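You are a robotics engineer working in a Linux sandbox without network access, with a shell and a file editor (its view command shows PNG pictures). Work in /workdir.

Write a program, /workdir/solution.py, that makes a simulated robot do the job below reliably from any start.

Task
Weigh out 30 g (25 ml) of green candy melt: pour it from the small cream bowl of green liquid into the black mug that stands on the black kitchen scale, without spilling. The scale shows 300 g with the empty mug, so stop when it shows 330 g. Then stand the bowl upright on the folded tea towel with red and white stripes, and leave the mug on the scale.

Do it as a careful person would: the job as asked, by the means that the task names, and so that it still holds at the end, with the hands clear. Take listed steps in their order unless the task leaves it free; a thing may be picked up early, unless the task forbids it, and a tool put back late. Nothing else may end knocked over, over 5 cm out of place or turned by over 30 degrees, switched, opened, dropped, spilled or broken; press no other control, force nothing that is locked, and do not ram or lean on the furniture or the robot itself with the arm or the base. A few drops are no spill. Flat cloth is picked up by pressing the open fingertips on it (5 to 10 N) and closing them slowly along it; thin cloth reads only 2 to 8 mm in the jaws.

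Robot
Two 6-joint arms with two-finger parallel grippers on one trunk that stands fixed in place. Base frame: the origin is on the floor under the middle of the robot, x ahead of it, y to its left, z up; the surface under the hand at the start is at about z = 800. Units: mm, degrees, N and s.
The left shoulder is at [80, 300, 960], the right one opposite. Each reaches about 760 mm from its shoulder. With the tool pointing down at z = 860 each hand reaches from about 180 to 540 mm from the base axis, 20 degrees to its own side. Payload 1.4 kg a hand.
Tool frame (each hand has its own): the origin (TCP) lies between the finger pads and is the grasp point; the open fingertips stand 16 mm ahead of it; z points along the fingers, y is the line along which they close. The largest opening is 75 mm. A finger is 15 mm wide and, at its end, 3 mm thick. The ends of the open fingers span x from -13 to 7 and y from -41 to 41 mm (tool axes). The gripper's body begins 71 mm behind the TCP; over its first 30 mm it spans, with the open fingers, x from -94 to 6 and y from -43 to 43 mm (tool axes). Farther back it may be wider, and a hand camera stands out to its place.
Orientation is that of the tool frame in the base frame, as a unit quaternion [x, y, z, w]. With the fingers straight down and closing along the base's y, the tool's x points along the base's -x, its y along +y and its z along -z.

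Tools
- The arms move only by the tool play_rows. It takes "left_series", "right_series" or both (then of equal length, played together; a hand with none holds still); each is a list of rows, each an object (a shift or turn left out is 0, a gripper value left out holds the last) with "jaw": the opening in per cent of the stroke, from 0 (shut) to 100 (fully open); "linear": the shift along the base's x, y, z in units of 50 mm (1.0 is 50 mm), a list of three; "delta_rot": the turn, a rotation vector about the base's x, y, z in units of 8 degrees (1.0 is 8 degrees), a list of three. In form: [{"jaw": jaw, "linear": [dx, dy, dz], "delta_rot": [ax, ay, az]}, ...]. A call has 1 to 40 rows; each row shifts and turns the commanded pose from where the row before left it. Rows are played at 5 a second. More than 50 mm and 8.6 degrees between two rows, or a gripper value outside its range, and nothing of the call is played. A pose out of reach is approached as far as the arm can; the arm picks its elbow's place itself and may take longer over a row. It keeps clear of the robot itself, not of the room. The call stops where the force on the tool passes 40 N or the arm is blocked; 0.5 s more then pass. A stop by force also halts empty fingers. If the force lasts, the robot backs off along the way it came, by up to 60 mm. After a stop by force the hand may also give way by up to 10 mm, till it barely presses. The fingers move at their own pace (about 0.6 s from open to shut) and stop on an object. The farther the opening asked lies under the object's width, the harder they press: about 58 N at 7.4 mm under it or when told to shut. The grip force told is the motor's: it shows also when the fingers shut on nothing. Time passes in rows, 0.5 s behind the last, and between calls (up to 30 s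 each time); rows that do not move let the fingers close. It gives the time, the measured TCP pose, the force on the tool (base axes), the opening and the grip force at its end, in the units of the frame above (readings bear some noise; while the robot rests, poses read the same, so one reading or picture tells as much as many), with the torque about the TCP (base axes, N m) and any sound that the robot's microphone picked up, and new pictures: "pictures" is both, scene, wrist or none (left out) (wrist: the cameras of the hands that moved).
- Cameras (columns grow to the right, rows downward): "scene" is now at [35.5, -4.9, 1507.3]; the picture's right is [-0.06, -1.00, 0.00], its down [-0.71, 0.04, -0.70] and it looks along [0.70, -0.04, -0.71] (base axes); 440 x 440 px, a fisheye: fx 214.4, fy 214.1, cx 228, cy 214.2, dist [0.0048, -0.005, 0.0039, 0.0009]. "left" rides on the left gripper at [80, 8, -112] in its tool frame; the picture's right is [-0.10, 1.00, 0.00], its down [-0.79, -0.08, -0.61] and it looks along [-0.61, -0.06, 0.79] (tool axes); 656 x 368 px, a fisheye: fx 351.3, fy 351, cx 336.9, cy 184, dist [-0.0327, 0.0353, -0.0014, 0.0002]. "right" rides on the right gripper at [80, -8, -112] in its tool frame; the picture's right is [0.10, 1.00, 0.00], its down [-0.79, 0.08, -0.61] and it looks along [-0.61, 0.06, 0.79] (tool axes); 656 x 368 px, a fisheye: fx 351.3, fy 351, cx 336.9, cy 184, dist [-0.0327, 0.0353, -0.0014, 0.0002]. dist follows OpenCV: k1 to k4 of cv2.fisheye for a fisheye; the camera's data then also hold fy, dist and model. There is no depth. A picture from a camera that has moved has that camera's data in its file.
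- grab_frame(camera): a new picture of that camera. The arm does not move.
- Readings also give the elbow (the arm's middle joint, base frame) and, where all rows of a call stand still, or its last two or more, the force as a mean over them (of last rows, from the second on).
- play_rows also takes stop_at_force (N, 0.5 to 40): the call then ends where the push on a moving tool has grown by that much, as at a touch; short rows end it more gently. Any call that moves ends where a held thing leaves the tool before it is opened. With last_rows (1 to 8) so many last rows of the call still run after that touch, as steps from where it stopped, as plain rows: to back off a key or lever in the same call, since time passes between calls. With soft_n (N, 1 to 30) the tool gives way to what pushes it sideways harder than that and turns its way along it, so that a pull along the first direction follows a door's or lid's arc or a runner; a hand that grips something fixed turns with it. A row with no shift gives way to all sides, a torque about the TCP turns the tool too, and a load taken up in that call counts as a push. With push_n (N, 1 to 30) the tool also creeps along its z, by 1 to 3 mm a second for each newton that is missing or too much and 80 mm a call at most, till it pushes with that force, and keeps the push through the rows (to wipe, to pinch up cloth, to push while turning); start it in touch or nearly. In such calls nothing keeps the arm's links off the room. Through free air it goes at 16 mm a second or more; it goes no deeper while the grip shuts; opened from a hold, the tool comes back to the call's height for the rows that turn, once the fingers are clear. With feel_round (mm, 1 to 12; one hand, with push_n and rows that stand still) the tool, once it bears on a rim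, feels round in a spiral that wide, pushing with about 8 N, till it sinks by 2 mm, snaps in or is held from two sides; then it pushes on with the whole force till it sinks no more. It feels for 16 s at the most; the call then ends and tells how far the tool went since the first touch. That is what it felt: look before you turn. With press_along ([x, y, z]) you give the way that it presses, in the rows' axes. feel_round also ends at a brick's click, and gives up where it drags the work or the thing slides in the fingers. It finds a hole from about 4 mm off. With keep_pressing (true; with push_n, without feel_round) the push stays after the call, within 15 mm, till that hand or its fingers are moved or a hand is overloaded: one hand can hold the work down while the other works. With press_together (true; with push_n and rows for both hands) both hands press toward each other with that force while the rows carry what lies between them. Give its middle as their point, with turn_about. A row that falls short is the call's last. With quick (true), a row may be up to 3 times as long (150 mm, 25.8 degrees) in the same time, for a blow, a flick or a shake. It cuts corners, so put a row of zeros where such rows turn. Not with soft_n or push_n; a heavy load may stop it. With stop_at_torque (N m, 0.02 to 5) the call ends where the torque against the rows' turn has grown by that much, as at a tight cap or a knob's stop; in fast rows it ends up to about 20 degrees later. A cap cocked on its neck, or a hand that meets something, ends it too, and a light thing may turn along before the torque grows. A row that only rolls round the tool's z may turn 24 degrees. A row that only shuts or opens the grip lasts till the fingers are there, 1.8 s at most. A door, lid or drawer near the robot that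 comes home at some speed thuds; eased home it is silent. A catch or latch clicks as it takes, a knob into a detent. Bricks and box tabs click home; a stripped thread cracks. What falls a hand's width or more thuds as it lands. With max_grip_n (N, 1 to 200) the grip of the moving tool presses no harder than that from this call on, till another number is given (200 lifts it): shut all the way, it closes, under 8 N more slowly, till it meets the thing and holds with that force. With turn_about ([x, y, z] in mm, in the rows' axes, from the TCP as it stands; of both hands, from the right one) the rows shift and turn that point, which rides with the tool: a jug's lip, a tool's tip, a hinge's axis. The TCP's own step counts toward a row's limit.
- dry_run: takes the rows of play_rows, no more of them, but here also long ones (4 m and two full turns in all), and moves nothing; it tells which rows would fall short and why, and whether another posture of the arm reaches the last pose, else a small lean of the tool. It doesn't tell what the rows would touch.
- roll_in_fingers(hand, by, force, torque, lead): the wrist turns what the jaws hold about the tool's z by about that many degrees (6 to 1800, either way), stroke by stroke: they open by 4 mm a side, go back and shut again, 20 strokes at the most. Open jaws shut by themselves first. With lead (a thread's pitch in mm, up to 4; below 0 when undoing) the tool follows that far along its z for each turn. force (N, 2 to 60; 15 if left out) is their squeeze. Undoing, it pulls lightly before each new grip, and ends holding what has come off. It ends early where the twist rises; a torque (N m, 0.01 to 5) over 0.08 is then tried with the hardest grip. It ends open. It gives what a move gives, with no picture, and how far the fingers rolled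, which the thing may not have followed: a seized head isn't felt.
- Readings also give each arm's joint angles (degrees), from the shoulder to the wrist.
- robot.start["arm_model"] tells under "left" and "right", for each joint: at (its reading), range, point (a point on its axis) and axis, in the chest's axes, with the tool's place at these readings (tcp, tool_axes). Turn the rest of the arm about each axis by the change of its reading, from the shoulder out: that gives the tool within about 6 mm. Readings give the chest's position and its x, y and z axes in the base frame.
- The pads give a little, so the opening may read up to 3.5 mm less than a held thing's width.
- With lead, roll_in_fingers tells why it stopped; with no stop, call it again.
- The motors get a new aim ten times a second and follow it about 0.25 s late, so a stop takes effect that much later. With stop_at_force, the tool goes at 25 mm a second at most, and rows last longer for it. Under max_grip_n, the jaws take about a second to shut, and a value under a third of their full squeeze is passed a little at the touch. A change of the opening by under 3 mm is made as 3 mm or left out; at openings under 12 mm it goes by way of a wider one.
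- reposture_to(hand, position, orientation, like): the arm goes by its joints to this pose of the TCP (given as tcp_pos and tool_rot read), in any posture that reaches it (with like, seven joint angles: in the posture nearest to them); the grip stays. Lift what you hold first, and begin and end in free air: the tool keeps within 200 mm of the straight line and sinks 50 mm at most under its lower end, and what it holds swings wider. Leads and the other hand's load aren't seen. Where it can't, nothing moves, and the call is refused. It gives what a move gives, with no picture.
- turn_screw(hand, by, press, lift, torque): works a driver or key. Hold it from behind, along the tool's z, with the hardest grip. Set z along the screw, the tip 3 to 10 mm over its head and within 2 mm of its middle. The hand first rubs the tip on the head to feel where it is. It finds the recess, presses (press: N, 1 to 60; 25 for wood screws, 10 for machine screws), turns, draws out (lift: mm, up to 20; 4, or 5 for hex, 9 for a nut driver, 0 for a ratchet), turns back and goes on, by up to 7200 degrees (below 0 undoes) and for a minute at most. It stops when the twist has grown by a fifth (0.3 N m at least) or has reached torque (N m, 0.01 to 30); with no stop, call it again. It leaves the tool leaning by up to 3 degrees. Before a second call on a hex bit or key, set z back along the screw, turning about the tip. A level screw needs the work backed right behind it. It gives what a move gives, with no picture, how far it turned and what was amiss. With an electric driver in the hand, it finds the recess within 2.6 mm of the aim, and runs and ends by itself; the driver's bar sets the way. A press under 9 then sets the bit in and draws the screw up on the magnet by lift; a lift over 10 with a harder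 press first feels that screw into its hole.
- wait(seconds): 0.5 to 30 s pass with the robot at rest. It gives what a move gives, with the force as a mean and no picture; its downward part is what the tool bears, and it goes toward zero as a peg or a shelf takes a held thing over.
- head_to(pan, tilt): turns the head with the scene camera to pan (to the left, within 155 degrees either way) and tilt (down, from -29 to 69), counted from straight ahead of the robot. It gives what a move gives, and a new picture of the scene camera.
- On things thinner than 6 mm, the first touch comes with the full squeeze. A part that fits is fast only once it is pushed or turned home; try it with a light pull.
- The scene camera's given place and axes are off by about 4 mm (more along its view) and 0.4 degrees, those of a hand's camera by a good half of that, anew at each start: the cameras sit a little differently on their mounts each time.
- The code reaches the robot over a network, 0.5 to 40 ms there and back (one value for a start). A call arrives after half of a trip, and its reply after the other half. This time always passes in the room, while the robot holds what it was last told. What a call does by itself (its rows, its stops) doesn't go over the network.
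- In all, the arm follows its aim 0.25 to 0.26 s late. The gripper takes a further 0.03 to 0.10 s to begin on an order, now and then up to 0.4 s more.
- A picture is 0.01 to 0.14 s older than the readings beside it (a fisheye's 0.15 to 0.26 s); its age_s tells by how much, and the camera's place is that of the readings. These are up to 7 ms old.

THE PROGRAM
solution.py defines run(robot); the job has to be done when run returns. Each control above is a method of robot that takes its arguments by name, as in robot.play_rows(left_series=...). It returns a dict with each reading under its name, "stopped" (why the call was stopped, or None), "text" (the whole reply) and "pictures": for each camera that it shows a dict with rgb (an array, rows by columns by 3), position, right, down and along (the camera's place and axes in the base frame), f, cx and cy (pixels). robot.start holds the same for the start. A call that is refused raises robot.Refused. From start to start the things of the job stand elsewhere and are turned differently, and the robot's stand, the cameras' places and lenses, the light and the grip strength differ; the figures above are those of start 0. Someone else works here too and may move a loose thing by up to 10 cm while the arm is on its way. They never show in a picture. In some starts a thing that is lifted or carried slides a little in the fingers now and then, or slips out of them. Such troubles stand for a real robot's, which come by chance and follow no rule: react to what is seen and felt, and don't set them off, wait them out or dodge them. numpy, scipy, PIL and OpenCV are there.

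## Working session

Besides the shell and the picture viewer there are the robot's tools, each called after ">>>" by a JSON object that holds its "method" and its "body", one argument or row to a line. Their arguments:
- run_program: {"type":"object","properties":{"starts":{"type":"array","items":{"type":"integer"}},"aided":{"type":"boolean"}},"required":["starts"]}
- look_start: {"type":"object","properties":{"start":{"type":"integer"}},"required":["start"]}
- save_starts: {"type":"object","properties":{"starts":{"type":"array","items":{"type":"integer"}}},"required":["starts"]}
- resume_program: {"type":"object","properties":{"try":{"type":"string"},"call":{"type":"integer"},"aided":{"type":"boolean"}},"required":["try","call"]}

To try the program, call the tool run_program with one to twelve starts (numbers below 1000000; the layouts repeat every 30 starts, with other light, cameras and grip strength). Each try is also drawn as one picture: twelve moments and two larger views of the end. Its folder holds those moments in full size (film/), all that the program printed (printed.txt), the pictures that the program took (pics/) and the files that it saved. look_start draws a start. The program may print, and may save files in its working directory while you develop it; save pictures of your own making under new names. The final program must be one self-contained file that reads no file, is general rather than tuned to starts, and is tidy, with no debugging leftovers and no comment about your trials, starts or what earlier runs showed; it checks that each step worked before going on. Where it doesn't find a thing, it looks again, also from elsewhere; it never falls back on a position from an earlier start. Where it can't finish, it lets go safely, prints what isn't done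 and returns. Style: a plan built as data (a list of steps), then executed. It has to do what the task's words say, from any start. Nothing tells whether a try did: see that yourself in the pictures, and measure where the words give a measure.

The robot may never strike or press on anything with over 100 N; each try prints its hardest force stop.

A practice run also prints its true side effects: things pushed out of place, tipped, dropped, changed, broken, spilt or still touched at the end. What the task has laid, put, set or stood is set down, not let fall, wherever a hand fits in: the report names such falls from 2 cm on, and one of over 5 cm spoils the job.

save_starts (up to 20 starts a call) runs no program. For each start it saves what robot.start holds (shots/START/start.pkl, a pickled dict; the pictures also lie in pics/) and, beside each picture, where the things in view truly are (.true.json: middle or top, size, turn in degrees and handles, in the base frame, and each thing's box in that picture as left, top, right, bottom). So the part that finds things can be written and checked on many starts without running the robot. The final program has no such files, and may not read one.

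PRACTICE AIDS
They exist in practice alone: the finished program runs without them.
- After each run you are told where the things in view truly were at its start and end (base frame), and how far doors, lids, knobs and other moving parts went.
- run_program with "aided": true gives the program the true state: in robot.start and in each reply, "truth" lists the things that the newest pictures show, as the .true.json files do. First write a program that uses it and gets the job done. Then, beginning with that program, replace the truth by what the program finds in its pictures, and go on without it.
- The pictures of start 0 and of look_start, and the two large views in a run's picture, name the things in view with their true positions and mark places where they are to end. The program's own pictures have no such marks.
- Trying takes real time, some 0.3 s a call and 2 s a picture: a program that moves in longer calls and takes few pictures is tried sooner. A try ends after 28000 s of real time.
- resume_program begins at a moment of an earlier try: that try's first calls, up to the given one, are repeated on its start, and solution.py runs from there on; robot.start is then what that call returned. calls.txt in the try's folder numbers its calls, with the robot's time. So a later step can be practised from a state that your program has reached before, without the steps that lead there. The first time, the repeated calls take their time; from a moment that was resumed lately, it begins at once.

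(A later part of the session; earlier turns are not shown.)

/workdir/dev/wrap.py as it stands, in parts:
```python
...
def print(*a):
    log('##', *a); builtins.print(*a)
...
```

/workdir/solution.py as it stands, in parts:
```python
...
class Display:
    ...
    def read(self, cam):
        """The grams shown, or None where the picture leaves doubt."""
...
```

```bash
cd /workdir; cat src/c_scene.py src/d_read.py src/e_arm.py | cut -c1-200
```

```text
# ---------------------------------------------------------------- things in the scene picture

class Map:
    """A scene picture drawn from above, as if all in it lay at one height. Rows run along x, columns along y."""
    CELL, CORNER, SHAPE = 2.0, np.array([100.0, -600.0]), (450, 600)

    def __init__(self, cam, z):
        xy = np.moveaxis(np.indices(self.SHAPE), 0, -1) * self.CELL + self.CORNER
        self.points = np.dstack([xy, np.full(self.SHAPE, z)])
        self.colour = sample(log_colour(cam.rgb, 0.5), cam.project(self.points))
        self.light = self.colour.mean(2)
        red, table = self.colour[..., 0] - self.colour[..., 1], self.light > np.median(self.light)
        self.red = red - np.median(red[table])
        self.dark = self.colour[..., 0] < np.median(self.colour[table, 0]) - 0.9

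    def offsets(self, reach):
        n = round(reach / self.CELL)
        return np.mgrid[-n:n + 1, -n:n + 1] * self.CELL

    def peak(self, score):
        cell = np.unravel_index(score.argmax(), self.SHAPE)
        return float(score[cell]), self.points[cell]

    def within(self, middle, reach):
        return np.linalg.norm(self.points[..., :2] - middle[:2], axis=-1) < reach

    def stripes(self):
        return cv2.morphologyEx((self.red > 0.3).astype(np.uint8), cv2.MORPH_OPEN, np.ones((3, 3))) > 0


def blobs(mask):
    count, labels = cv2.connectedComponents(mask.astype(np.uint8))
    return [labels == i for i in range(1, count)]


def mean_over(img, mask):
    return cv2.filter2D(img, -1, (mask / mask.sum()).astype(np.float32))


def find_towel(cam):
    """Pose of the middle of the top of the red-striped square, or None."""
    top = Map(cam, TABLE + TOWEL_H)
    stripes = top.stripes()
    whole = cv2.morphologyEx(stripes.astype(np.uint8), cv2.MORPH_CLOSE, np.ones((13, 13)))
    for blob in sorted(blobs(whole), key=np.sum, reverse=True):
        middle, sides, yaw = cv2.minAreaRect(top.points[blob, :2].astype(np.float32))
        share = stripes[blob].sum() * top.CELL ** 2 / TOWEL_SIDE ** 2
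        if 0.75 * TOWEL_SIDE < min(sides) and max(sides) < 1.15 * TOWEL_SIDE and 0.25 < share < 0.8:
            return level([*middle, TABLE + TOWEL_H], yaw)
    return None


def towel_has_moved(cam, towel):
    """Whether red stripes show beside the place where the towel lay."""
    top = Map(cam, towel[2, 3])
    red = top.points[top.stripes() & ~top.dark & top.within(towel[:3, 3], 200)]
    beside = np.abs(apply(np.linalg.inv(towel), red)).max(1) > TOWEL_SIDE / 2 + 12
    return beside.sum() * top.CELL ** 2 > 400


def find_scale(cam):
    """Pose of the middle of the dark plate whose light display lies towards its -x, or None."""
    top, found = Map(cam, TABLE + SCALE_H), []
    for yaw in range(-30, 31, 5):
        u, v = np.tensordot(turn(UP, -yaw)[:2, :2], top.offsets(150), 1)
        plate = np.maximum(abs(u) - SCALE_SIZE[0] / 2, abs(v) - SCALE_SIZE[1] / 2)
        face = np.maximum(abs(u - DISPLAY_X) - DISPLAY_SIZE[0] / 2, abs(v) - DISPLAY_SIZE[1] / 2)
        lit = mean_over(top.light, face < 0) - mean_over(top.light, abs(face - 6) < 6)
        edge = mean_over(top.light, (abs(plate - 6) < 6) & (u < 20))
        edge -= mean_over(top.light, (abs(plate + 6) < 6) & (u < 20))
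        found.append((*top.peak(np.minimum(lit, edge) + 0.2 * (lit + edge)), yaw))
    score, middle, yaw = max(found, key=lambda f: f[0])
    return level(middle, yaw) if score > 0.6 else None


def find_mug(cam, scale):
    """Middle of the mug's light rim over the scale, or None."""
    top = Map(cam, scale[2, 3] + MUG_H)
    r = np.hypot(*top.offsets(52))
    near = np.tensordot(unit((cam.p - scale[:3, 3])[:2]), top.offsets(52), 1) > 0.2 * r
    rim, inside, outside = abs(r - MUG_R + 2) < 2.5, abs(r - MUG_R + 10) < 3, abs(r - MUG_R - 6) < 3
    line = mean_over(top.light, rim) - mean_over(top.light, inside | outside)
    step = mean_over(top.light, (rim | inside) & near) - mean_over(top.light, outside & near)
    score, middle = top.peak((line + 0.3 * step) * top.within(scale[:3, 3], 100))
    return middle if score > 0.33 else None


def find_bowl(cam, ground, middle, reach, least_score):
    """Middle of the rim of a bowl of green that stands at height ground within reach of middle, or None."""
    top = Map(cam, ground + BOWL_H)
    r = np.hypot(*top.offsets(56))
    yellow = top.colour[..., 1] > np.maximum(math.log(150), top.colour[..., 2] + 0.9)
    green = np.clip(-top.red / 0.35, 0, 1) * ~yellow
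    disc = mean_over(green, r < BOWL_R - 6) - mean_over(green, abs(r - BOWL_R - 5) < 4)
    shading = mean_over(top.light ** 2, r < BOWL_R - 14) - mean_over(top.light, r < BOWL_R - 14) ** 2
    score, rim = top.peak((disc - np.minimum(np.sqrt(abs(shading)), 0.15)) * top.within(middle, reach))
    return rim if score > least_score else None


def find_candles(cam):
    """The glowing candles as upright posts (x, y, top, radius)."""
    rgb, posts = cam.rgb.astype(float), []
    for blob in blobs((rgb[..., :2].min(2) > 150) & (rgb[..., 2] < 0.3 * rgb[..., 1])):
        if blob.sum() > 80:
            ground = cam.on_level(np.argwhere(blob)[:, ::-1], TABLE)[:, :2] - cam.p[:2]
            near, far = np.percentile(np.linalg.norm(ground, axis=1), [0.5, 99.5])
            height = (cam.p[2] - TABLE) * (1 - (near + 1.6 * CANDLE_R) / far)
            posts.append([*(cam.p[:2] + (near + CANDLE_R) * unit(ground.mean(0))), TABLE + height, CANDLE_R])
    return posts


# ---------------------------------------------------------------- the scale's display

# The digits 0 to 9 and the letter g, one character for each square mm.
GLYPHS = """
....--..... .....-..... ....--..... ....--..... ........... ...------.. ....---.... ..-------.. ....--..... ....--..... ............
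..+####+... ...+###.... .-+####+-.. .-+####+-.. .....+##+.. .+#######+. ..-#####-.. -########+- .-+#####-.. ..+####+-.. ............
.+######+.. .+#####.... -########-. -########-. ....+###+.. -########+. .-#######+. -#########. -########+. .########.. ............
-##+..+##-. -######.... +##+..+##+. +##+..+##+. ...-####+.. -##+....... .###-.-##+. .--...-##+. -##+..-##+. -##+..+##+. ............
+##-..-##+. -+-.+##.... -+-...-##+. -+-...-##+. ...#####+.. -##-....... -##-....... ......+##-. +##-...##+. +##....###. .-+###++##-.
+##....##+. ....+##.... ......-##+. ......+##-. ..+#+-##+.. -##++++-... +##-....... .....+##-.. -##-..-##+. +##....+##. -#########+.
+##....###. ....###.... .....-###-. ...-++##-.. .-##..+#+.. -#######+-. +#######+.. ....-###... .-##++##+.. +##-..-###- +##+-.-###-.
+##....###. ....###.... ....-###+.. ...+###+... .##-..+#+.. +###++###+. +####+###+. ....+##-... .-######-.. +###--+###- ###-...+##-.
+##....###. ....###.... ...+###+... ...-++##+.. +#+...+#+.. .--...-###- +##-..-###. ...-##+.... -###+-+##-. .+########. ###....-##-.
+##....##+. ....###.... ..+##+-.... ......+##+. ##+--+###-. .......+##- +##....###- ...###-.... +##-...###- ..----+###. ###....-##-.
+##-..-##+. ....###.... .+##+...... ---....###- ##########+ .......+##- +##....+##. ..-###..... ##+....+##- .......##+. ###....+##-.
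-##+..+##-. ....###.... -##+....... ###...-###. -++++####+- +#+-..-###. -##+...##+. ..-##+..... +##....###- -++...-##-. +##-..-###-.
.###++##+.. -+++###+++. ####++++++. +###++###-. .....-##+.. +###++###+. .###++###-. ..+##+..... -##+-+###+. -###++###.. -###++####-.
.-######-.. +#########- ##########- .+######+.. .....-##+.. .+######+.. .-######+.. ..+##+..... .+######+.. .+######-.. .-########-.
...-++-.... .---------. ----------. ..--++-.... ......--... ..---+-.... ...--+-.... ..---...... ..-+++-.... ..--++-.... ...--..-##-.
........... ........... ........... ........... ........... ........... ........... ........... ........... ........... .--....+##-.
........... ........... ........... ........... ........... ........... ........... ........... ........... ........... -###+-+##+..
........... ........... ........... ........... ........... ........... ........... ........... ........... ........... .+######+-..
"""
FACE = (144, 68)


def ink(glyph, left):
    """A glyph as it lies on the display's face, which is drawn at 2 px a mm with 5 mm of border."""
    cells = np.float32([[".-+#".index(c) / 3 for c in row.split()[glyph]] for row in GLYPHS.strip().splitlines()])
    return cv2.warpAffine(cells, np.float32([[2, 0, 2 * left + 0.5], [0, 2, 14.5]]), FACE)


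def contrast(img, size=6.0):
    """The picture's fine detail at an even strength, free of glare and shade."""
    detail = img - cv2.GaussianBlur(img, (0, 0), size)
    return detail / np.sqrt(cv2.GaussianBlur(detail * detail, (0, 0), 1.5 * size) + 1e-6)


class Display:
    """Finds the scale's display in a hand's picture and reads its three digits."""

    def __init__(self, frame):
        self.frame, self.warp = frame, None
        self.blank = np.full(FACE[::-1], 0.15, np.float32)
        self.blank[10:58, 10:134] = 1
        self.blank -= ink(10, 49.75)
        self.digits = np.array([[ink(d, 10 + 11.2 * k) for d in range(10)] for k in range(3)])
        typical = self.blank - self.digits[0, 3] - self.digits[1:].mean(1).sum(0)
        self.typical = contrast(cv2.GaussianBlur(typical, (0, 0), 1.5))

    def pixels(self, cam, warp, size):
        """Where the points of a drawing lie in the picture; warp takes them to mm on the display."""
        uv = np.stack([*np.meshgrid(np.arange(size[0]), np.arange(size[1])), np.ones(size[::-1])], -1) @ warp.T
        return cam.project(apply(self.frame, np.stack([-uv[..., 1], -uv[..., 0], 0 * uv[..., 0]], -1)))

    def find(self, cam, grey):
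        wide = np.array([[1.0, 0, -120], [0, 1.0, -100]])
        top = contrast(cv2.GaussianBlur(sample(grey, self.pixels(cam, wide, (240, 200))), (0, 0), 0.8), 3.0)
        found = []
        for size, angle in itertools.product((0.88, 0.94, 1.0, 1.07, 1.14), range(-12, 13, 3)):
            M = cv2.getRotationMatrix2D((72, 34), angle, size / 2) + [[0, 0, -36], [0, 0, -17]]
            match = cv2.matchTemplate(top, cv2.warpAffine(self.typical, M, (72, 34)), cv2.TM_CCOEFF_NORMED)
            _, score, _, at = cv2.minMaxLoc(match)
            found.append((score, M + np.c_[np.zeros((2, 2)), at + wide[:, 2]]))
        return max(found, key=lambda f: f[0])[1]

    def settle(self, cam, grey, warp):
        face = cv2.GaussianBlur(sample(grey, self.pixels(cam, warp, FACE)), (0, 0), 1.0)
        try:
            score, step = cv2.findTransformECC(self.typical, contrast(face), np.eye(2, 3, dtype=np.float32),
                                               cv2.MOTION_AFFINE, (3, 25, 1e-3), None, 3)
        except cv2.error:
            return warp, 0.0
        return warp @ np.vstack([step, [0, 0, 1]]), score

    def digit_fits(self, seen, kernel):
        """How well each digit, blurred by the kernel, fits at each of the three places."""
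        shown, fits = self.digits.mean(1), np.zeros((3, 10))
        for k in (0, 2, 1, 2):
            x, rest = round(20 + 22.4 * k), self.blank - shown.sum(0) + shown[k]
            for d, digit in enumerate(self.digits[k]):
                look = contrast(cv2.filter2D(rest - digit, -1, kernel))[13:46, x:x + 21]
                fits[k, d] = cv2.matchTemplate(seen[12:47, x - 2:x + 23], look, cv2.TM_CCOEFF_NORMED).max()
            shown[k] = self.digits[k, fits[k].argmax()]
        return fits

    def read(self, cam):
        """The grams shown, or None where the picture leaves doubt."""
        grey = cam.rgb.astype(np.float32).mean(2)
        warp, score = (None, 0.0) if self.warp is None else self.settle(cam, grey, self.warp)
        if score < 0.75:
            warp, score = self.settle(cam, grey, self.settle(cam, grey, self.find(cam, grey))[0])
        if score < 0.6:
            return None
        self.warp, uv = warp, self.pixels(cam, warp, FACE)
        seen = contrast(cv2.GaussianBlur(sample(grey, uv), (0, 0), 0.8))
        offsets = np.moveaxis(np.mgrid[-7:8, -7:8], 0, -1) @ [uv[35, 49] - uv[34, 49], uv[34, 50] - uv[34, 49]]
        kernels = [np.exp(-0.5 * (offsets ** 2).sum(-1) / blur ** 2) for blur in (0.7, 1.05, 1.5)]
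        fits = max((self.digit_fits(seen, k / k.sum()) for k in kernels), key=lambda f: f.max(1).sum())
        second, best = np.sort(fits)[:, -2:].T
        digits, sure = fits.argmax(1), (best > 0.72) & (1 - best < 0.75 * (1 - second))
        if not sure[0]:
            digits[0] = EMPTY_GRAMS // 100
        return int(digits @ [100, 10, 1]) if sure[1:].all() else None


# ---------------------------------------------------------------- moving the arms

class Link:
    """The robot's controls, with the newest value of each reading."""

    def __init__(self, robot):
        self.robot, self.readings = robot, dict(robot.start)

    def call(self, control, **arguments):
        try:
            reply = getattr(self.robot, control)(**arguments)
        except self.robot.Refused as refusal:
            raise Setback(f"{control} was refused: {refusal}")
        self.readings.update(reply)
        return reply


class Arm:
    """One arm. It keeps apart where it was told to go (aim) and where its soft joints got to (pose)."""
    FRICTION = np.array([0.25, 0.8, 0.5, 0.45, 0.45, 0.4])

    def __init__(self, link, hand):
        self.link, self.hand = link, hand
        self.kin = Kinematics(link.readings, hand)
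        self.aim_at_pose()
        self.fell_short = False
        self.lens = Camera(link.readings["pictures"][hand])
        self.mount = np.linalg.inv(self.pose) @ pose(self.lens.p, self.lens.R)
        self.mount[:3, 3] += camera_shift(self.lens.placed(self.mount), self.width)

    def reading(self, name):
        return self.link.readings[f"{self.hand}_{name}"]

    @property
    def width(self):
        return self.reading("width")

    @property
    def pose(self):
        return pose(self.reading("tcp_pos"), Rot.from_quat(self.reading("tool_rot")).as_matrix())

    @property
    def q(self):
        return self.kin.inverse(self.pose, np.array(self.reading("joint angles"))[Kinematics.MOVING])[0]

    def aim_at_pose(self):
        self.aim, self.q_aim, self.slack = self.pose, self.q, np.zeros(6)

    def camera_at(self, tool):
        return self.lens.placed(tool @ self.mount)

    def look(self, settle=True):
        if settle:
            self.link.call("wait", seconds=0.5)
        cam = self.camera_at(self.pose)
        cam.rgb = self.link.call("grab_frame", camera=self.hand)["pictures"][self.hand]["rgb"]
        for corners in fingers(self.width):
            cam.hide_behind(apply(self.pose, corners))
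        return cam

    def play(self, poses, jaws=None):
        for first in range(0, len(poses), 40):
            part, rows = poses[first:first + 40], []
            for i, (A, B) in enumerate(zip([self.aim] + part, part)):
                rows.append({"linear": ((B[:3, 3] - A[:3, 3]) / 50).tolist(),
                             "delta_rot": (rotvec(B[:3, :3] @ A[:3, :3].T) / 8).tolist()})
                if jaws is not None:
                    rows[-1]["jaw"] = float(jaws[min(first + i, len(jaws) - 1)])
            lag = self.q_aim - self.q
            reply = self.link.call("play_rows", **{self.hand + "_series": rows})
            self.fell_short = any("out of reach" in name for name in reply)
            if reply["stopped"]:
                self.aim_at_pose()
                raise Setback(f"the {self.hand} arm was stopped: {reply['stopped']}")
            if self.fell_short:
                return self.aim_at_pose()
            self.aim, self.q_aim = part[-1], self.kin.inverse(part[-1], self.q)[0]
            self.slack = np.clip(self.slack + self.q_aim - self.q - lag, -self.FRICTION, self.FRICTION)

    @staticmethod
    def eased(seconds):
        count = max(1, math.ceil(7.5 * seconds))
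        s = np.arange(1, count + 1) / count
        return s * s * (3 - 2 * s)

    def line(self, goal, speed=120, spin=25, jaws=None):
        distance, angle = gap(self.aim, goal)
        self.play([blend(self.aim, goal, s) for s in self.eased(max(distance / speed, angle / spin))], jaws)

    def swing(self, q):
        distance, angle = gap(self.aim, self.kin.forward(q))
        seconds = max(np.abs(q - self.q_aim).max() / 25, distance / 140, angle / 25)
        self.play([self.kin.forward(self.q_aim + s * (q - self.q_aim)) for s in self.eased(seconds)])

    def set_jaws(self, jaws):
        self.play([self.aim] * len(jaws), jaws)

    def nudge(self, goal, speed, jaws=None):
        """Aims so that the joints, friction and all, come to rest at the goal."""
        step = self.kin.inverse(goal, self.q)[0] - self.q
        extra = self.FRICTION * np.clip(step / 0.25, -1, 1) - self.slack
        self.line(self.kin.forward(self.q_aim + step + extra), speed, jaws=jaws)

    def trim(self, shift, loose):
        """Shifts the tool a little with the wrist alone; along the way `loose` it may end anywhere."""
        T, points, axes = self.kin.chain(self.q)
        across, wrist, step = np.eye(3) - np.outer(loose, loose), slice(3, 5), np.zeros(6)
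        J = np.radians(across @ np.cross(axes, T[:3, 3] - points).T)
        step[wrist] = np.linalg.lstsq(J[:, wrist], across @ shift, rcond=None)[0]
        step += np.where(abs(step) > 0.2, 0.5 * (self.FRICTION * np.sign(step) - self.slack), 0)
        self.line(self.kin.forward(self.q_aim + step), 20)

    def rise(self):
        """Lifts the empty hand over all that stands near, pitching it forward where the reach asks for it."""
        p = self.aim[:3, 3]
        axis = along(heading(self.kin.shoulder, p) + 90)
        goals = [pose([p[0], p[1], FREE_HEIGHT], turn(axis, -pitch) @ self.aim[:3, :3]) for pitch in range(0, 41, 5)]
        if p[2] < FREE_HEIGHT - 5:
            self.line(next((T for T in goals if trace(self.kin, [T], self.q)), goals[0]), 80)

    def park(self):
        goal = pose([300, 400 * self.kin.side, FREE_HEIGHT + 15], pointing_down(15 * self.kin.side, 15))
        if gap(self.aim, goal)[0] > 1:
            self.swing(self.kin.inverse(goal, EASY_POSTURE)[0])
        if self.width < 70:
            self.set_jaws([100] * 4)
```

```bash
cd /workdir; cat src/f_plan.py | cut -c1-200
```

```text
# ---------------------------------------------------------------- choosing poses

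FREE_HEIGHT, CARRY_HEIGHT = TABLE + 185, TABLE + 225
LEANS = range(24, 63, 2)
PINCH_DEPTHS = [40, 52, 62], [25, 22, 18]  # less deep at a great lean, where the wall's curve wedges the fingers
LIP_PAST_MIDDLE, POUR_CLEARANCE = 8.0, 18.0
PEEK_TILT, DRY_TILT, FULL_TILT = 3.0, 8.0, 60.0
EASY_POSTURE = np.array([0.0, 30.0, 90.0, 20.0, 90.0, 0.0])
BOWL_HULL = np.vstack([circle(r, z, 24) for r, z in [(BOWL_R, 0), *BOWL_PROFILE, (20, -BOWL_H)]])
HAND_BALLS = np.array([[88, 0, -123, 20], [50, 0, -124, 12], [-3, 18, 5, 10], [-3, -18, 5, 10],
                       [-18, 22, -35, 22], [-18, -22, -35, 22], [-20, 25, -86, 30], [-20, -25, -86, 30],
                       [-66, 25, -86, 32], [-66, -25, -86, 32], [-44, 0, -135, 42], [-44, 0, -185, 45]], float)
TRUNK, TABLE_THINGS = [0, 0, 2000, 100], [500, 0, TABLE + 30, 2000]


def hand_balls(tool):
    return np.c_[apply(tool, HAND_BALLS[:, :3]), HAND_BALLS[:, 3]]


def balls(kin, q):
    """Balls (x, y, z, radius) that cover a hand and its arm."""
    tool, points, _ = kin.chain(q)
    links = np.vstack([np.linspace(points[1], points[2], 5), np.linspace(points[2], points[3], 5)])
    return np.vstack([hand_balls(tool), np.c_[links, np.full(10, 48.0)]])


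def room(spheres, posts):
    """The least gap between balls and upright posts (x, y, top, radius)."""
    posts = np.asarray(posts, float)[:, None]
    beside = np.hypot(spheres[:, 0] - posts[..., 0], spheres[:, 1] - posts[..., 1]) - posts[..., 3]
    over = spheres[:, 2] - posts[..., 2]
    distance = np.where((beside > 0) & (over > 0), np.hypot(beside, over), np.maximum(beside, over))
    return float((distance - spheres[:, 3]).min())


def handle_posts(mug):
    """Posts that cover the mug's handle, whichever way it points."""
    return [[*(mug - 12 * UP), MUG_R + 24], [*(mug - 30 * UP), MUG_R + 38]]


def apart(a, b):
    """The least gap between two sets of balls."""
    return float((np.linalg.norm(a[:, None, :3] - b[:, :3], axis=2) - a[:, None, 3] - b[:, 3]).min())


def joint_room(kin, q):
    """Degrees to the nearest joint limit or to a nearly straight elbow."""
    return float(min((q - kin.low).min(), (kin.high - q).min(), q[2] - 18))


def trace(kin, poses, q=EASY_POSTURE):
    """Joint angles along straight lines through the poses, or None where they leave the arm's reach."""
    path = []
    for A, B in zip(poses[:1] + poses, poses):
        distance, angle = gap(A, B)
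        count = max(1, math.ceil(max(distance / 35, angle / 12)))
        for i in range(1, count + 1):
            q, miss = kin.inverse(blend(A, B, i / count), q, 25)
            if miss > 0.5 or joint_room(kin, q) < 5:
                return None
            path.append(q)
    return path


def cheapest(options, what):
    """The option (cost, ...) that costs least, without its cost."""
    if not options:
        raise Setback(f"found no way to {what}")
    return min(options, key=lambda option: option[0])[1:]


def pinch(side, lean):
    """The tool's pose in the bowl's frame (origin mid rim), astride the wall on its left (1) or right (-1)."""
    out, forward = np.array([0.0, side, 0.0]), np.array([1.0, 0.0, 0.0])
    depth, slope, lean = np.interp(lean, *PINCH_DEPTHS), math.radians(WALL_SLOPE), math.radians(lean)
    down_wall = -math.cos(slope) * UP - math.sin(slope) * out
    y = side * (math.cos(slope) * out - math.sin(slope) * UP)
    z = math.cos(lean) * down_wall + math.sin(lean) * forward
    tips = ((BOWL_R - 2.2) * out + (depth - FINGER[2, 0] * math.sin(lean)) * down_wall
            + min(0.5 * depth * math.tan(lean), 10) * forward)
    return pose(tips - FINGER[2, 2] * z, np.array([np.cross(y, z), y, z]).T)


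def pinch_depth(grip):
    """How far below the rim the fingertips reach."""
    return -apply(grip, FINGER[1:3])[:, 2].min()


def approach(kin, bowl, lean):
    """Tool poses on the way to the pinch: in free air, where the camera has a good look, just over the rim, on it."""
    grasp, way = bowl @ pinch(kin.side, lean), heading(kin.shoulder, bowl[:3, 3])

    def raised(back, rise, nod):
        p = grasp[:3, 3] - (back + 2.5 * nod) * along(way) + rise * UP
        return pose(p, turn(along(way + 90), nod) @ grasp[:3, :3])

    nod = 0.75 * max(0, lean - 28)
    return [raised(80, 150, nod), raised(58, 55, nod), raised(13, 30, 0), grasp]


def plan_grasp(arms, rim, mug, posts, failed):
    """The arm, the fingers' lean and their swing, unlike those that failed, for pinching the rim on that arm's side."""
    @functools.lru_cache(None)
    def pour_cost(arm, lean):
        return min([cost for cost, _ in pour_headings(arm.kin, pinch(arm.kin.side, lean), mug)], default=math.inf)

    options = []
    for swings in ((20, 30, 40), (-10, 0, 10, 50, 60, 70)):
        for arm, swing, lean in itertools.product(arms, swings, LEANS):
            yaw = heading(arm.kin.shoulder, rim) + arm.kin.side * swing
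            poses = [shifted(T, 8 * UP) for T in approach(arm.kin, level(rim, yaw), lean)]
            path = trace(arm.kin, poses[-1:]) and trace(arm.kin, poses)
            swept = path and np.vstack([balls(arm.kin, q) for q in path])
            if path and room(swept, posts + [TRUNK]) > 8 and pour_cost(arm, lean) < math.inf:
                cost = (0.4 * abs(lean - 38) + 0.6 * max(0, lean - 54) + 0.8 * max(0, 38 - path[-1][2])
                        + 0.4 * max(0, max(q[2] for q in path) - 150)
                        + 0.3 * max(0, 45 - room(swept, posts)) + 0.2 * max(0, 20 - room(swept, handle_posts(mug)))
                        + 0.05 * abs(swing - 30) + 0.4 * pour_cost(arm, lean) + 5 * failed.count((arm, swing)))
                options.append((cost, arm, lean, swing))
        if options:
            break
    return cheapest(options, "reach the bowl")


def bent_elbow_lean(arm, bowl, lean, margin):
    """The least lean from this one on that leaves the elbow well bent, even if the bowl stands farther by margin."""
    farther = shifted(bowl, margin * along(heading(arm.kin.shoulder, bowl[:3, 3])))
    for lean in range(lean, LEANS[-1] + 1):
        path = trace(arm.kin, [farther @ pinch(arm.kin.side, lean)], arm.q)
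        if path and path[0][2] > 34:
            break
    return lean


def pour_pose(mug, yaw, way, tilt):
    """The bowl's pose, tipped towards the heading `way`, with both its lip and its foot over the mug's mouth.

    A slow stream clings to the outer wall and drips off farther down, so the lip goes past the mug's middle.
    """
    tipped = pose(R=turn(along(way + 90), tilt)) @ level(-BOWL_R * along(way), yaw)
    height = POUR_CLEARANCE - apply(tipped, BOWL_HULL)[:, 2].min()
    return shifted(tipped, mug + height * UP + LIP_PAST_MIDDLE * along(way))


def strain(kin, path):
    """A cost for coming near the joints' limits."""
    return max(0, 30 - min(min(joint_room(kin, q), 170 - q[2]) for q in path))


def pour_headings(kin, grip, mug):
    """The bowl's headings over the mug, as (cost, heading); cheap where the arm can tip it away from the fingers."""
    options = []
    for swing in range(-40, 61, 10):
        yaw = heading(kin.shoulder, mug) + kin.side * swing
        poses = [pour_pose(mug, yaw, yaw - 90 * kin.side, tilt) for tilt in (0, 30, FULL_TILT)]
        if trace(kin, [shifted(poses[0], 15 * UP) @ grip]):
            path = trace(kin, [B @ grip for B in [shifted(poses[0], 50 * UP)] + poses])
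            options.append(((strain(kin, path) if path else 80) + 0.1 * abs(swing - 10), yaw))
    return options


def pour_ways(kin, grip, mug, yaw, tilts, present):
    """Headings to tip the bowl to, as (cost, heading). Tipping it partly back towards the wrist shortens the reach."""
    options = []
    for back in (0, 15, 30, 45):
        way = yaw - (90 + back) * kin.side
        path = trace(kin, [pour_pose(mug, yaw, way, tilt) @ grip for tilt in tilts])
        if path:
            options.append((strain(kin, path) + 0.1 * back + 6 * (way != present), way))
    return options


def plan_peek(arm, grip, mug, yaw, tried):
    """A pose of the bowl beside the mug, unlike those tried, at which the holding hand's camera sees the mug's rim."""
    way, options = yaw - 90 * arm.kin.side, []
    ring = mug + np.vstack([circle(MUG_R, n=24), circle(MUG_R + 10, n=24)])
    for short, back, rise in itertools.product((45, 65, 85), (0, 20, 40), (0, 8, 16)):
        B = shifted(pour_pose(mug, yaw, way, PEEK_TILT), rise * UP - short * along(way) - back * along(yaw))
        if trace(arm.kin, [shifted(B, 45 * UP) @ grip, B @ grip]):
            cam = arm.camera_at(B @ grip)
            cam.hide_behind(apply(B, BOWL_HULL))
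            cost = (0.0005 * (back + short) - 0.003 * rise - sample(cam.free, cam.project(ring)).mean()
                    + sum(0.01 * max(0, 25 - gap(B, old)[0]) for old in tried))
            options.append((cost, B))
    return cheapest(options, "look at the mug")[0]


def plan_aside(kin, grip, start):
    """A pose of the held bowl that leaves the scene camera's view of the table free."""
    options = []
    for bearing, distance, swing, drop in itertools.product((28, 20), (350, 400, 450, 500), (0, 20), (0, 30)):
        spot = kin.shoulder + distance * along(kin.side * bearing)
        B = level([spot[0], spot[1], CARRY_HEIGHT - drop], kin.side * (bearing + swing))
        if trace(kin, [blend(start, B, 0.3) @ grip, B @ grip]):
            options.append((gap(start, B)[0] - 20 * bearing + 10 * drop + max(0, 400 - distance), B))
    return cheapest(options, "hold the bowl aside")[0]


def set_down_places(kin, grip, spot, posts):
    """Poses at which the arm can stand the bowl on the spot, or else a little short of it, as (cost, pose)."""
    options, way = [], heading(kin.shoulder, spot)
    for short in (0, 14, 28):
        for swing in range(-30, 61, 10):
            place = level(spot - short * along(way) + BOWL_H * UP, way + kin.side * swing)
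            path = trace(kin, [shifted(place @ grip, rise * UP) for rise in (110, -10)])
            free = min(room(balls(kin, q), posts) for q in path) if path else -99
            if free > -5:
                tight = min(joint_room(kin, q) for q in path)
                options.append((max(0, 25 - tight) + 0.5 * max(0, 50 - free) + 0.1 * abs(swing - 20), place))
        if options:
            break
    return options


def plan_view(arm, display, others, posts, tried):
    """Joint angles, unlike those tried, at which this hand's camera reads the display clear of the other arm."""
    def clearance(spheres):
        return min(room(spheres, posts + [TRUNK, TABLE_THINGS]), apart(spheres, others) - 5)

    kin, options = arm.kin, []
    camera_axes = turn([0, 1, 0], 16) @ np.array([[0, 0, 1], [-1, 0, 0], [0, -1, 0]])
    views = [(distance / math.sin(math.radians(slope)), distance, slope)
             for distance in (200, 230, 260, 290) for slope in (35, 45, 55, 65, 75)]
    for coarseness, distance, slope in sorted(views):
        for bearing, roll in itertools.product(range(70, 181, 15), range(0, 360, 30)):
            sight = turn(UP, kin.side * bearing + 180) @ turn([0, 1, 0], slope)
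            eye = display - distance * sight[:, 0]
            tool = pose(eye, sight @ turn([1, 0, 0], roll) @ camera_axes) @ np.linalg.inv(arm.mount)
            in_sight = apart(np.c_[np.linspace(eye, display, 8)[:6], np.full(6, 35)], others) > 0
            path = in_sight and clearance(hand_balls(tool)) > 25 and trace(kin, [tool])
            free = path and clearance(np.vstack([balls(kin, q) for q in np.linspace(arm.q_aim, path[0], 12)]))
            if path and free > 25:
                q = path[0]
                cost = (0.1 * coarseness + 0.4 * max(0, 55 - free) + 0.5 * max(0, 20 - joint_room(kin, q))
                        + 0.3 * max(0, -10 - q[1]) + sum(max(0, 40 - np.abs(q - old).max()) for old in tried))
                options.append((cost, q))
        if any(cost < 0.1 * coarseness + 2 for cost, _ in options):
            break
    return cheapest(options, "see the scale's display")[0]
```

```bash
cd /workdir; cat src/g_job.py | cut -c1-200
```

```text
# ---------------------------------------------------------------- the job

HEAD_POSES = [(0, 50), (0, 62), (-18, 45), (18, 45)]
GOOD_BOWL_FIT, GOOD_HELD_FIT, GOOD_MUG_FIT = 0.32, 0.45, 0.48
LOOSE_DEPTH, LOOSE_WIDTH = 10.0, 2.4
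ROUNDS, PORTIONS = 8, 12


class Job:
    """The steps of the job, and what is known so far."""

    def __init__(self, robot):
        self.link = Link(robot)
        self.arms = [Arm(self.link, hand) for hand in ("left", "right")]
        self.bowl = self.mug = self.scale = self.towel = None
        self.holder = self.viewer = self.display = None
        self.grip = self.grip_width = self.least_width = None
        self.home = self.pour_yaw = self.pour_way = None
        self.candles, self.bad_grasps, self.bad_peeks, self.bad_views, self.bad_ways = [], [], [], [], []
        self.sag, self.headroom = np.zeros(3), 0
        self.flow_tilt, self.grams = DRY_TILT, EMPTY_GRAMS
        self.weighed = False

    # -- what is known

    def posts(self):
        plate = [[*apply(self.scale, [x, 0, 0]), SCALE_SIZE[1] / 2 + 5] for x in (-30, 30)]
        return self.candles + plate + [[*self.mug, MUG_R]]

    def over_towel(self, point):
        return np.abs(apply(np.linalg.inv(self.towel), point)[:2]).max() < TOWEL_SIDE / 2 - 30

    def bowl_is_wanted(self):
        return not self.holder and not (self.weighed and self.over_towel(self.bowl))

    def held_pose(self):
        return self.holder.pose @ np.linalg.inv(self.grip)

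    # -- looking round

    def park_free_hands(self):
        if self.holder and self.holder.width < 0.6:
            self.holder = None
        for arm in self.arms:
            if arm is not self.holder:
                if arm is not self.viewer:
                    if arm.width < 30:
                        arm.set_jaws([45] * 3)
                    arm.rise()
                arm.park()
        self.viewer = self.display = None

    def hold_aside(self):
        self.raise_bowl()
        self.carry(plan_aside(self.holder.kin, self.grip, self.held_pose()), 80)

    def survey(self):
        for pan, tilt in HEAD_POSES:
            cam = Camera(self.link.call("head_to", pan=pan, tilt=tilt)["pictures"]["scene"])
            towel, scale = find_towel(cam), find_scale(cam)
            mug = None if scale is None else find_mug(cam, scale)
            bowl = None if towel is None else find_bowl(cam, towel[2, 3], towel[:3, 3], TOWEL_SIDE / 2, 0.25)
            if bowl is None:
                bowl = self.bowl if self.holder else find_bowl(cam, TABLE, np.array([450, 0]), 430, 0.52)
            found = {"towel": towel, "scale": scale, "mug": mug, "bowl": bowl}
            missing = [name for name, place in found.items() if place is None]
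            if not missing:
                self.towel, self.scale, self.mug, self.bowl = towel, scale, mug, bowl
                self.candles = self.candles if self.holder else find_candles(cam)
                return
        raise Setback("cannot see the " + " or the ".join(missing))

    # -- taking the bowl

    def sight_bowl(self, arm, expected, span):
        """The pose of the standing bowl, from the hand's camera."""
        cam = arm.look()
        bowl, fit = locate(cam, expected, bowl_outline, span)
        from_above = unit(cam.p - bowl[:3, 3])[2] > 0.25
        if fit < GOOD_BOWL_FIT or gap(bowl, expected)[0] > span + 6 or from_above and not shows_green(cam, bowl):
            raise Setback("the bowl does not stand where it was seen")
        return bowl

    def pick_up(self):
        arm, lean, swing = plan_grasp(self.arms, self.bowl, self.mug, self.posts(), self.bad_grasps)
        yaw = heading(arm.kin.shoulder, self.bowl) + arm.kin.side * swing
        self.bad_grasps.append((arm, swing))
        high, look = approach(arm.kin, level(self.bowl + 8 * UP, yaw), lean)[:2]
        arm.swing(trace(arm.kin, [high])[0])
        arm.line(look)
        bowl = self.sight_bowl(arm, level(self.bowl, yaw), 45)
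        lean = bent_elbow_lean(arm, bowl, lean, 6)
        arm.nudge(approach(arm.kin, bowl, lean)[2], 40, jaws=[45])
        bowl = self.sight_bowl(arm, level(bowl[:3, 3], yaw), 20)
        grip = pinch(arm.kin.side, bent_elbow_lean(arm, bowl, lean, 3))
        for _ in range(3):
            bowl = self.straddle_rim(arm, bowl, yaw, grip)
            if self.shut_on_rim(arm, bowl, pinch_depth(grip) - 5):
                self.home, self.bad_grasps = level(bowl[:3, 3], yaw), []
                return self.lift_off()
        raise Setback("the fingers did not get a firm hold of the bowl's wall")

    def straddle_rim(self, arm, bowl, yaw, grip):
        """Brings the open fingers astride the rim, and gives the bowl's pose as last seen."""
        arm.nudge(shifted(bowl @ grip, 1.5 * UP), 25)
        for tries in range(10):
            bowl = self.sight_bowl(arm, level(bowl[:3, 3], yaw), 12)
            shift = (bowl @ grip)[:3, 3] - arm.pose[:3, 3]
            ahead, across, up = shift @ bowl[:3, :3]
            slack = 1 + 0.1 * max(0, tries - 2)
            if abs(across) < 2.3 * slack and -1.8 * slack < up < 3.5 * slack and abs(ahead) < 6:
                return bowl
            if abs(ahead + 0.7 * up) > 5:
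                arm.nudge(bowl @ grip, 15)
            else:
                arm.trim(0.8 * shift, bowl[:3, 0])
        raise Setback("the fingers did not get astride the rim")

    def shut_on_rim(self, arm, bowl, least_depth):
        """Shuts the fingers slowly, and opens them again unless they have the wall deep between them."""
        arm.set_jaws([38, 31, 24, 17, 10, 0, 0, 0, 0])
        held, fit = locate_held(arm.look(), bowl, arm.pose)
        grip = np.linalg.inv(held if fit > GOOD_HELD_FIT else bowl) @ arm.pose
        if 1.5 < arm.width < 12 and pinch_depth(grip) > least_depth:
            self.holder, self.grip, self.sag = arm, grip, np.zeros(3)
            self.grip_width = self.least_width = arm.width
            return True
        arm.set_jaws([12, 20, 28, 36, 45, 45])
        return False

    def lift_off(self):
        """Lifts from the shoulder, so that the bowl is not dragged."""
        arm, ground = self.holder, self.holder.pose[2, 3]
        for step in [[0, -4.5, -0.5, -1, 0, 0]] + [[0, -1.5, 0, 0, 0, 0]] * 5:
            arm.line(arm.kin.forward(arm.q_aim + step), 40)
            if arm.pose[2, 3] > ground + 20:
                break
        self.follow_bowl()
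        self.check_firm()
        self.raise_bowl()

    # -- carrying it

    def check_hold(self):
        self.least_width = min(self.least_width, self.holder.width)
        if self.holder.width < 0.6:
            raise Setback("the bowl has slipped out of the fingers")

    def has_slid(self):
        """Whether the fingers have closed further, if only for a moment, since the bowl was last looked at."""
        self.check_hold()
        return self.least_width < self.grip_width - 0.15

    def follow_bowl(self):
        """Looks where the bowl now sits in the fingers, and gives the picture.

        If the picture leaves doubt and the fingers have closed much further, the bowl counts as hanging by its rim.
        """
        arm = self.holder
        cam = arm.look()
        self.check_hold()
        bowl, fit = locate_held(cam, self.held_pose(), arm.pose)
        if fit > GOOD_HELD_FIT:
            self.grip = np.linalg.inv(bowl) @ arm.pose
        elif arm.width < max(LOOSE_WIDTH, 0.6 * self.grip_width):
            self.grip = shifted(self.grip, (pinch_depth(self.grip) - LOOSE_DEPTH / 2) * UP)
        self.grip_width = self.least_width
        return cam

    def check_firm(self):
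        if self.has_slid():
            self.follow_bowl()
        if pinch_depth(self.grip) < LOOSE_DEPTH or self.holder.width < LOOSE_WIDTH:
            self.give_up_hold()

    def give_up_hold(self):
        """Puts the bowl down, so that it is picked up anew unless the melt is as good as weighed out."""
        self.weighed = self.grams >= WANTED_GRAMS - 1
        self.flow_tilt = max(DRY_TILT, self.flow_tilt - 8)
        if np.linalg.norm((self.held_pose() - self.home)[:2, 3]) < 100:
            self.stand_bowl(self.home, 10)
        else:
            self.level_bowl()
            self.park_free_hands()
            self.raise_bowl()
            self.set_on_towel()
        raise Setback("the hold was no longer good, so the bowl was put down")

    def steer(self, bowl, speed, spin=20):
        """Takes the held bowl to a pose, and learns how far the arm falls short for the next move."""
        goal = bowl @ self.grip
        if gap(self.holder.pose, goal)[0] > 100:
            self.sag = 8 * UP
        self.holder.line(shifted(goal, self.sag), speed, spin)
        self.check_hold()
        miss = goal[:3, 3] - self.holder.pose[:3, 3]
        if np.linalg.norm(miss) > 3 and not self.holder.fell_short:
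            self.sag = np.clip(self.sag + 0.6 * miss, -30, 30)

    def carry(self, bowl, speed, spin=20):
        if self.has_slid():
            self.follow_bowl()
        self.steer(bowl, speed, spin)

    def level_bowl(self):
        """Levels the bowl a little above where it is, so that its last drops fall there."""
        now = self.held_pose()
        self.carry(level(now[:3, 3] + 15 * UP, heading(np.zeros(2), now[:2, 0])), 40, 12)

    def raise_bowl(self):
        """Levels the bowl and raises it over all that stands near, drawing it in if the arm is stretched."""
        kin, now = self.holder.kin, self.held_pose()
        back = np.clip(np.linalg.norm((now[:3, 3] - kin.shoulder)[:2]) - 520, 0, 65)
        spot = now[:3, 3] - back * along(heading(kin.shoulder, now[:3, 3]))
        self.carry(level([spot[0], spot[1], CARRY_HEIGHT], heading(np.zeros(2), now[:2, 0])), 60)

    def bring_to_mug(self):
        arm = self.holder
        self.check_firm()
        try:
            self.pour_yaw = cheapest(pour_headings(arm.kin, self.grip, self.mug), "reach the mug")[0]
            self.pour_way = None
            peek = plan_peek(arm, self.grip, self.mug, self.pour_yaw, self.bad_peeks)
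        except Setback:
            self.give_up_hold()
        self.carry(level(peek[:3, 3] + 45 * UP, self.pour_yaw), 80)
        self.carry(shifted(peek, 15 * UP), 40, 8)
        self.carry(peek, 30)
        cam = self.follow_bowl()
        self.check_firm()
        cam.hide_behind(apply(self.held_pose(), BOWL_HULL))
        mug, fit = locate(cam, pose(self.mug), mug_outline, 42, tilt=3.0)
        if fit < GOOD_MUG_FIT or np.linalg.norm(mug[:3, 3] - self.mug) > 42 or not shows_black_wall(cam, mug):
            self.bad_peeks.append(peek)
            raise Setback("the mug does not stand where it was seen")
        self.mug = mug[:3, 3]
        self.choose_way()
        self.carry(shifted(self.pour_pose(PEEK_TILT), 10 * UP), 40)

    # -- weighing

    def pour_pose(self, tilt):
        return pour_pose(self.mug + self.headroom * UP, self.pour_yaw, self.pour_way, tilt)

    def choose_way(self):
        """Chooses which way to tip the bowl as it now sits in the fingers."""
        tilts = np.linspace(max(PEEK_TILT, self.flow_tilt - 16), np.clip(self.flow_tilt + 10, 42, FULL_TILT), 3)
        mug = self.mug + self.headroom * UP + self.sag
        options = pour_ways(self.holder.kin, self.grip, mug, self.pour_yaw, tilts, self.pour_way)
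        options = [(cost, way) for cost, way in options if self.bad_ways.count(way) < 2]
        if not options:
            self.give_up_hold()
        way = min(options)[1]
        if way != self.pour_way:
            self.pour_way, self.flow_tilt = way, max(DRY_TILT, self.flow_tilt - 4)

    def read_scale(self):
        return self.display.read(self.viewer.look(settle=False))

    def steady_grams(self):
        """What the scale shows once it has stopped changing, or None where it can't be read."""
        last = None
        for _ in range(5):
            self.link.call("wait", seconds=1.0)
            grams = self.read_scale()
            if grams is not None and grams == last and EMPTY_GRAMS - 3 <= grams < EMPTY_GRAMS + 150:
                return grams
            last = grams
        return None

    def change_view(self):
        """Brings the free hand's camera to a new place over the display."""
        arm, kin = next(arm for arm in self.arms if arm is not self.holder), self.holder.kin
        tipping = [self.pour_pose(tilt) for tilt in (0, 25, 50)]
        others = np.vstack([balls(kin, kin.inverse(B @ self.grip, self.holder.q)[0]) for B in tipping]
                           + [[*apply(B, -10 * UP), BOWL_R + 3] for B in tipping])
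        if self.viewer:
            arm.park()
        face = self.scale @ pose([DISPLAY_X, 0, 0])
        q = plan_view(arm, face[:3, 3], others, self.posts() + handle_posts(self.mug), self.bad_views)
        self.viewer, self.display = arm, Display(face)
        arm.swing(q)

    def give_up_view(self):
        self.bad_views.append(self.viewer.q_aim)
        self.display = None

    def weigh(self):
        """Reads the resting scale, from other places where glare or an arm is in the way."""
        for _ in range(4):
            if self.display is None:
                self.change_view()
            grams = self.steady_grams()
            if grams is not None:
                self.grams = grams
                return
            self.give_up_view()
        raise Setback("cannot read the scale")

    def stream(self, goal, most_tilt):
        """Tips the bowl bit by bit until the scale is about to show the goal. Gives False if nothing runs at most_tilt.

        While the melt runs in, the display can jump either way. Only its rises count, so the portion errs low.
        A leap of a few grams is partly the stream's push; a far greater one means that the bowl touches the mug.
        """
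        tilt, shown, counted, history, unread, push = self.flow_tilt, self.grams, self.grams, [], 0, 0
        self.steer(self.pour_pose(tilt), 30, 12)
        while not self.has_slid() and not self.holder.fell_short:
            self.steer(self.pour_pose(tilt), 30, 15)
            self.flow_tilt = tilt
            grams, now = self.read_scale(), self.link.readings["clock"]
            if grams is None:
                unread += 1
                if unread > 1:
                    self.give_up_view()
                    break
                continue
            if grams > shown + 20:
                self.headroom += 8
                break
            push = 2 if grams > shown + 3 else push
            counted += grams - shown if grams >= shown else 1
            shown, history, unread = grams, history[-3:] + [(now, counted)], 0
            flow = (counted - history[0][1]) / max(now - history[0][0], 0.5)
            missing = goal + push - counted
            if missing <= 0.9 * flow:
                break
            if flow < min(1.8, 0.2 + 0.1 * missing):
                if tilt >= most_tilt and flow == 0:
                    return False
                tilt = min(most_tilt, tilt + (1.5 if counted <= EMPTY_GRAMS else 0.7 if missing > 4 else 0.5))
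        if self.holder.fell_short:
            self.bad_ways.append(self.pour_way)
        return True

    def stop_stream(self):
        self.steer(shifted(self.pour_pose(max(0, self.flow_tilt - 16)), 6 * UP), 60, 25)
        self.flow_tilt = max(DRY_TILT, self.flow_tilt - 1.5)
        self.link.call("wait", seconds=3.0)

    def pour(self):
        """Pours most of the melt, then tops up; after each portion it reads the resting scale.

        Melt that is held back at the lip comes in a gush, so the bowl is not tipped much farther for the last gram.
        """
        runs = True
        for _ in range(PORTIONS):
            missing = WANTED_GRAMS - self.grams
            if missing <= 0 or not runs:
                break
            self.check_firm()
            self.choose_way()
            goal = WANTED_GRAMS - 2 if missing > 15 else WANTED_GRAMS
            try:
                runs = self.stream(goal, self.flow_tilt + 4 if missing == 1 else FULL_TILT)
            finally:
                self.stop_stream()
            self.weigh()
        self.level_bowl()
        self.weigh()
        if self.grams < WANTED_GRAMS - 1:
            raise Setback(f"the scale shows only {self.grams} g")
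        self.weighed = True

    # -- setting it down

    def check_towel(self):
        if towel_has_moved(Camera(self.link.call("grab_frame", camera="scene")["pictures"]["scene"]), self.towel):
            raise Setback("the towel does not lie where it was seen")

    def hover_over(self, place):
        self.carry(shifted(place, (max(self.held_pose()[2, 3], FREE_HEIGHT + 10) - place[2, 3]) * UP), 80)
        self.carry(shifted(place, 60 * UP), 60)

    def stand_bowl(self, place, doubt):
        """Lowers the bowl until the arm no longer follows, within doubt of the place's height, and lets go."""
        arm, free_lag = self.holder, math.inf
        self.carry(shifted(place, 30 * UP), 40)
        for _ in range(16):
            arm.line(shifted(arm.aim, -4 * UP), 15)
            self.check_hold()
            lag = arm.pose[2, 3] - arm.aim[2, 3]
            free_lag = min(free_lag, lag)
            if lag > free_lag + 7 and self.held_pose()[2, 3] < place[2, 3] + doubt:
                break
        else:
            raise Setback("the bowl does not touch down")
        arm.set_jaws([12, 20, 28, 36, 45, 45])
        self.holder = None
        arm.line(shifted(arm.aim, 50 * UP), 40)

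    def set_on_towel(self):
        self.check_towel()
        self.follow_bowl()
        places = set_down_places(self.holder.kin, self.grip, self.towel[:3, 3], self.posts() + handle_posts(self.mug))
        if not places:
            self.put_back()
            raise Setback("the towel was out of reach with this hold, so the bowl was put back")
        place = cheapest(places, "set the bowl down")[0]
        self.hover_over(place)
        self.check_towel()
        self.stand_bowl(place, 22)

    def put_back(self):
        self.raise_bowl()
        self.hover_over(self.home)
        self.stand_bowl(self.home, 10)

    def check_result(self):
        if not self.over_towel(self.bowl):
            raise Setback("the bowl does not stand on the towel")
        if self.grams > WANTED_GRAMS + 2:
            print(f"Not as asked: the scale shows {self.grams} g, more than {WANTED_GRAMS} g.")
        else:
            print(f"Done: the scale shows {self.grams} g and the bowl stands on the towel.")

    def let_go_safely(self):
        """Stands a held bowl on the towel, or else where it came from, and takes the hands away."""
        for action in (self.park_free_hands, lambda: self.holder and self.set_on_towel(),
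                       lambda: self.holder and self.put_back(), self.park_free_hands):
            try:
                action()
            except Setback as setback:
                print(f"While letting go: {setback}.")


Step = collections.namedtuple("Step", "goal action needed", defaults=[lambda: True])


def build_plan(job):
    def unweighed():
        return not job.weighed

    def holding():
        return job.holder

    return [
        Step("take the free hands out of the way", job.park_free_hands),
        Step("hold the bowl out of the view", job.hold_aside, holding),
        Step("find the bowl, the scale, the mug and the towel", job.survey),
        Step("pick up the bowl", job.pick_up, job.bowl_is_wanted),
        Step("bring the bowl over the mug", job.bring_to_mug, unweighed),
        Step("read the scale", job.weigh, unweighed),
        Step(f"pour until the scale shows {WANTED_GRAMS} g", job.pour, unweighed),
        Step("take the watching hand away", job.park_free_hands),
        Step("stand the bowl on the towel", job.set_on_towel, holding),
        Step("take the hands away", job.park_free_hands),
        Step("look at the result", job.survey),
        Step("check the result", job.check_result),
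    ]


def execute(plan):
    """Runs the steps that are still needed, and gives the one that failed, or None."""
    for step in plan:
        try:
            if step.needed():
                step.action()
        except Setback as setback:
            print(f"Could not {step.goal}: {setback}.")
            return step
    return None


def run(robot):
    job = Job(robot)
    plan = build_plan(job)
    for _ in range(ROUNDS):
        failed = execute(plan)
        if failed is None:
            return
    job.let_go_safely()
    print(f"Not done: {failed.goal}.")
    if not job.weighed:
        print(f"The {WANTED_GRAMS - EMPTY_GRAMS} g are not weighed out; the scale last showed {job.grams} g.")
```

```bash
cd /workdir; awk 'length>120{print FILENAME": "FNR": "length}' solution.py; python3 -m pyflakes solution.py 2>&1 | head; python3 - <<'E'
import ast,re,collections
s=open('solution.py').read()
t=ast.parse(s)
names=set()
for n in ast.walk(t):
    if isinstance(n,(ast.FunctionDef,ast.ClassDef)): names.add(n.name)
for n in t.body:
    if isinstance(n,ast.Assign):
        for x in ast.walk(n):
            if isinstance(x,ast.Name) and isinstance(x.ctx,ast.Store): names.add(x.id)
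for n in ast.walk(t):
    if isinstance(n,ast.Attribute) and isinstance(n.ctx,ast.Store): names.add(n.attr)
for nm in sorted(names):
    if len(re.findall(r'\b'+nm+r'\b',s))<2: print('once:',nm)
print([w for w in ('open(','truth','log(','pickle','imwrite','debug') if w in s])
E
ls runs | tail -5
```

```text
solution.py: 520: 132
solution.py: 521: 132
solution.py: 522: 132
solution.py: 523: 132
solution.py: 524: 132
solution.py: 525: 132
solution.py: 526: 132
solution.py: 527: 132
solution.py: 528: 132
solution.py: 529: 132
solution.py: 530: 132
solution.py: 531: 132
solution.py: 532: 132
solution.py: 533: 132
solution.py: 534: 132
solution.py: 535: 132
solution.py: 536: 132
solution.py: 537: 132
python3.13: No module named pyflakes
['log(']
031_start3029
032_start3019
032_start3032
032_start3042
032_start3045
```

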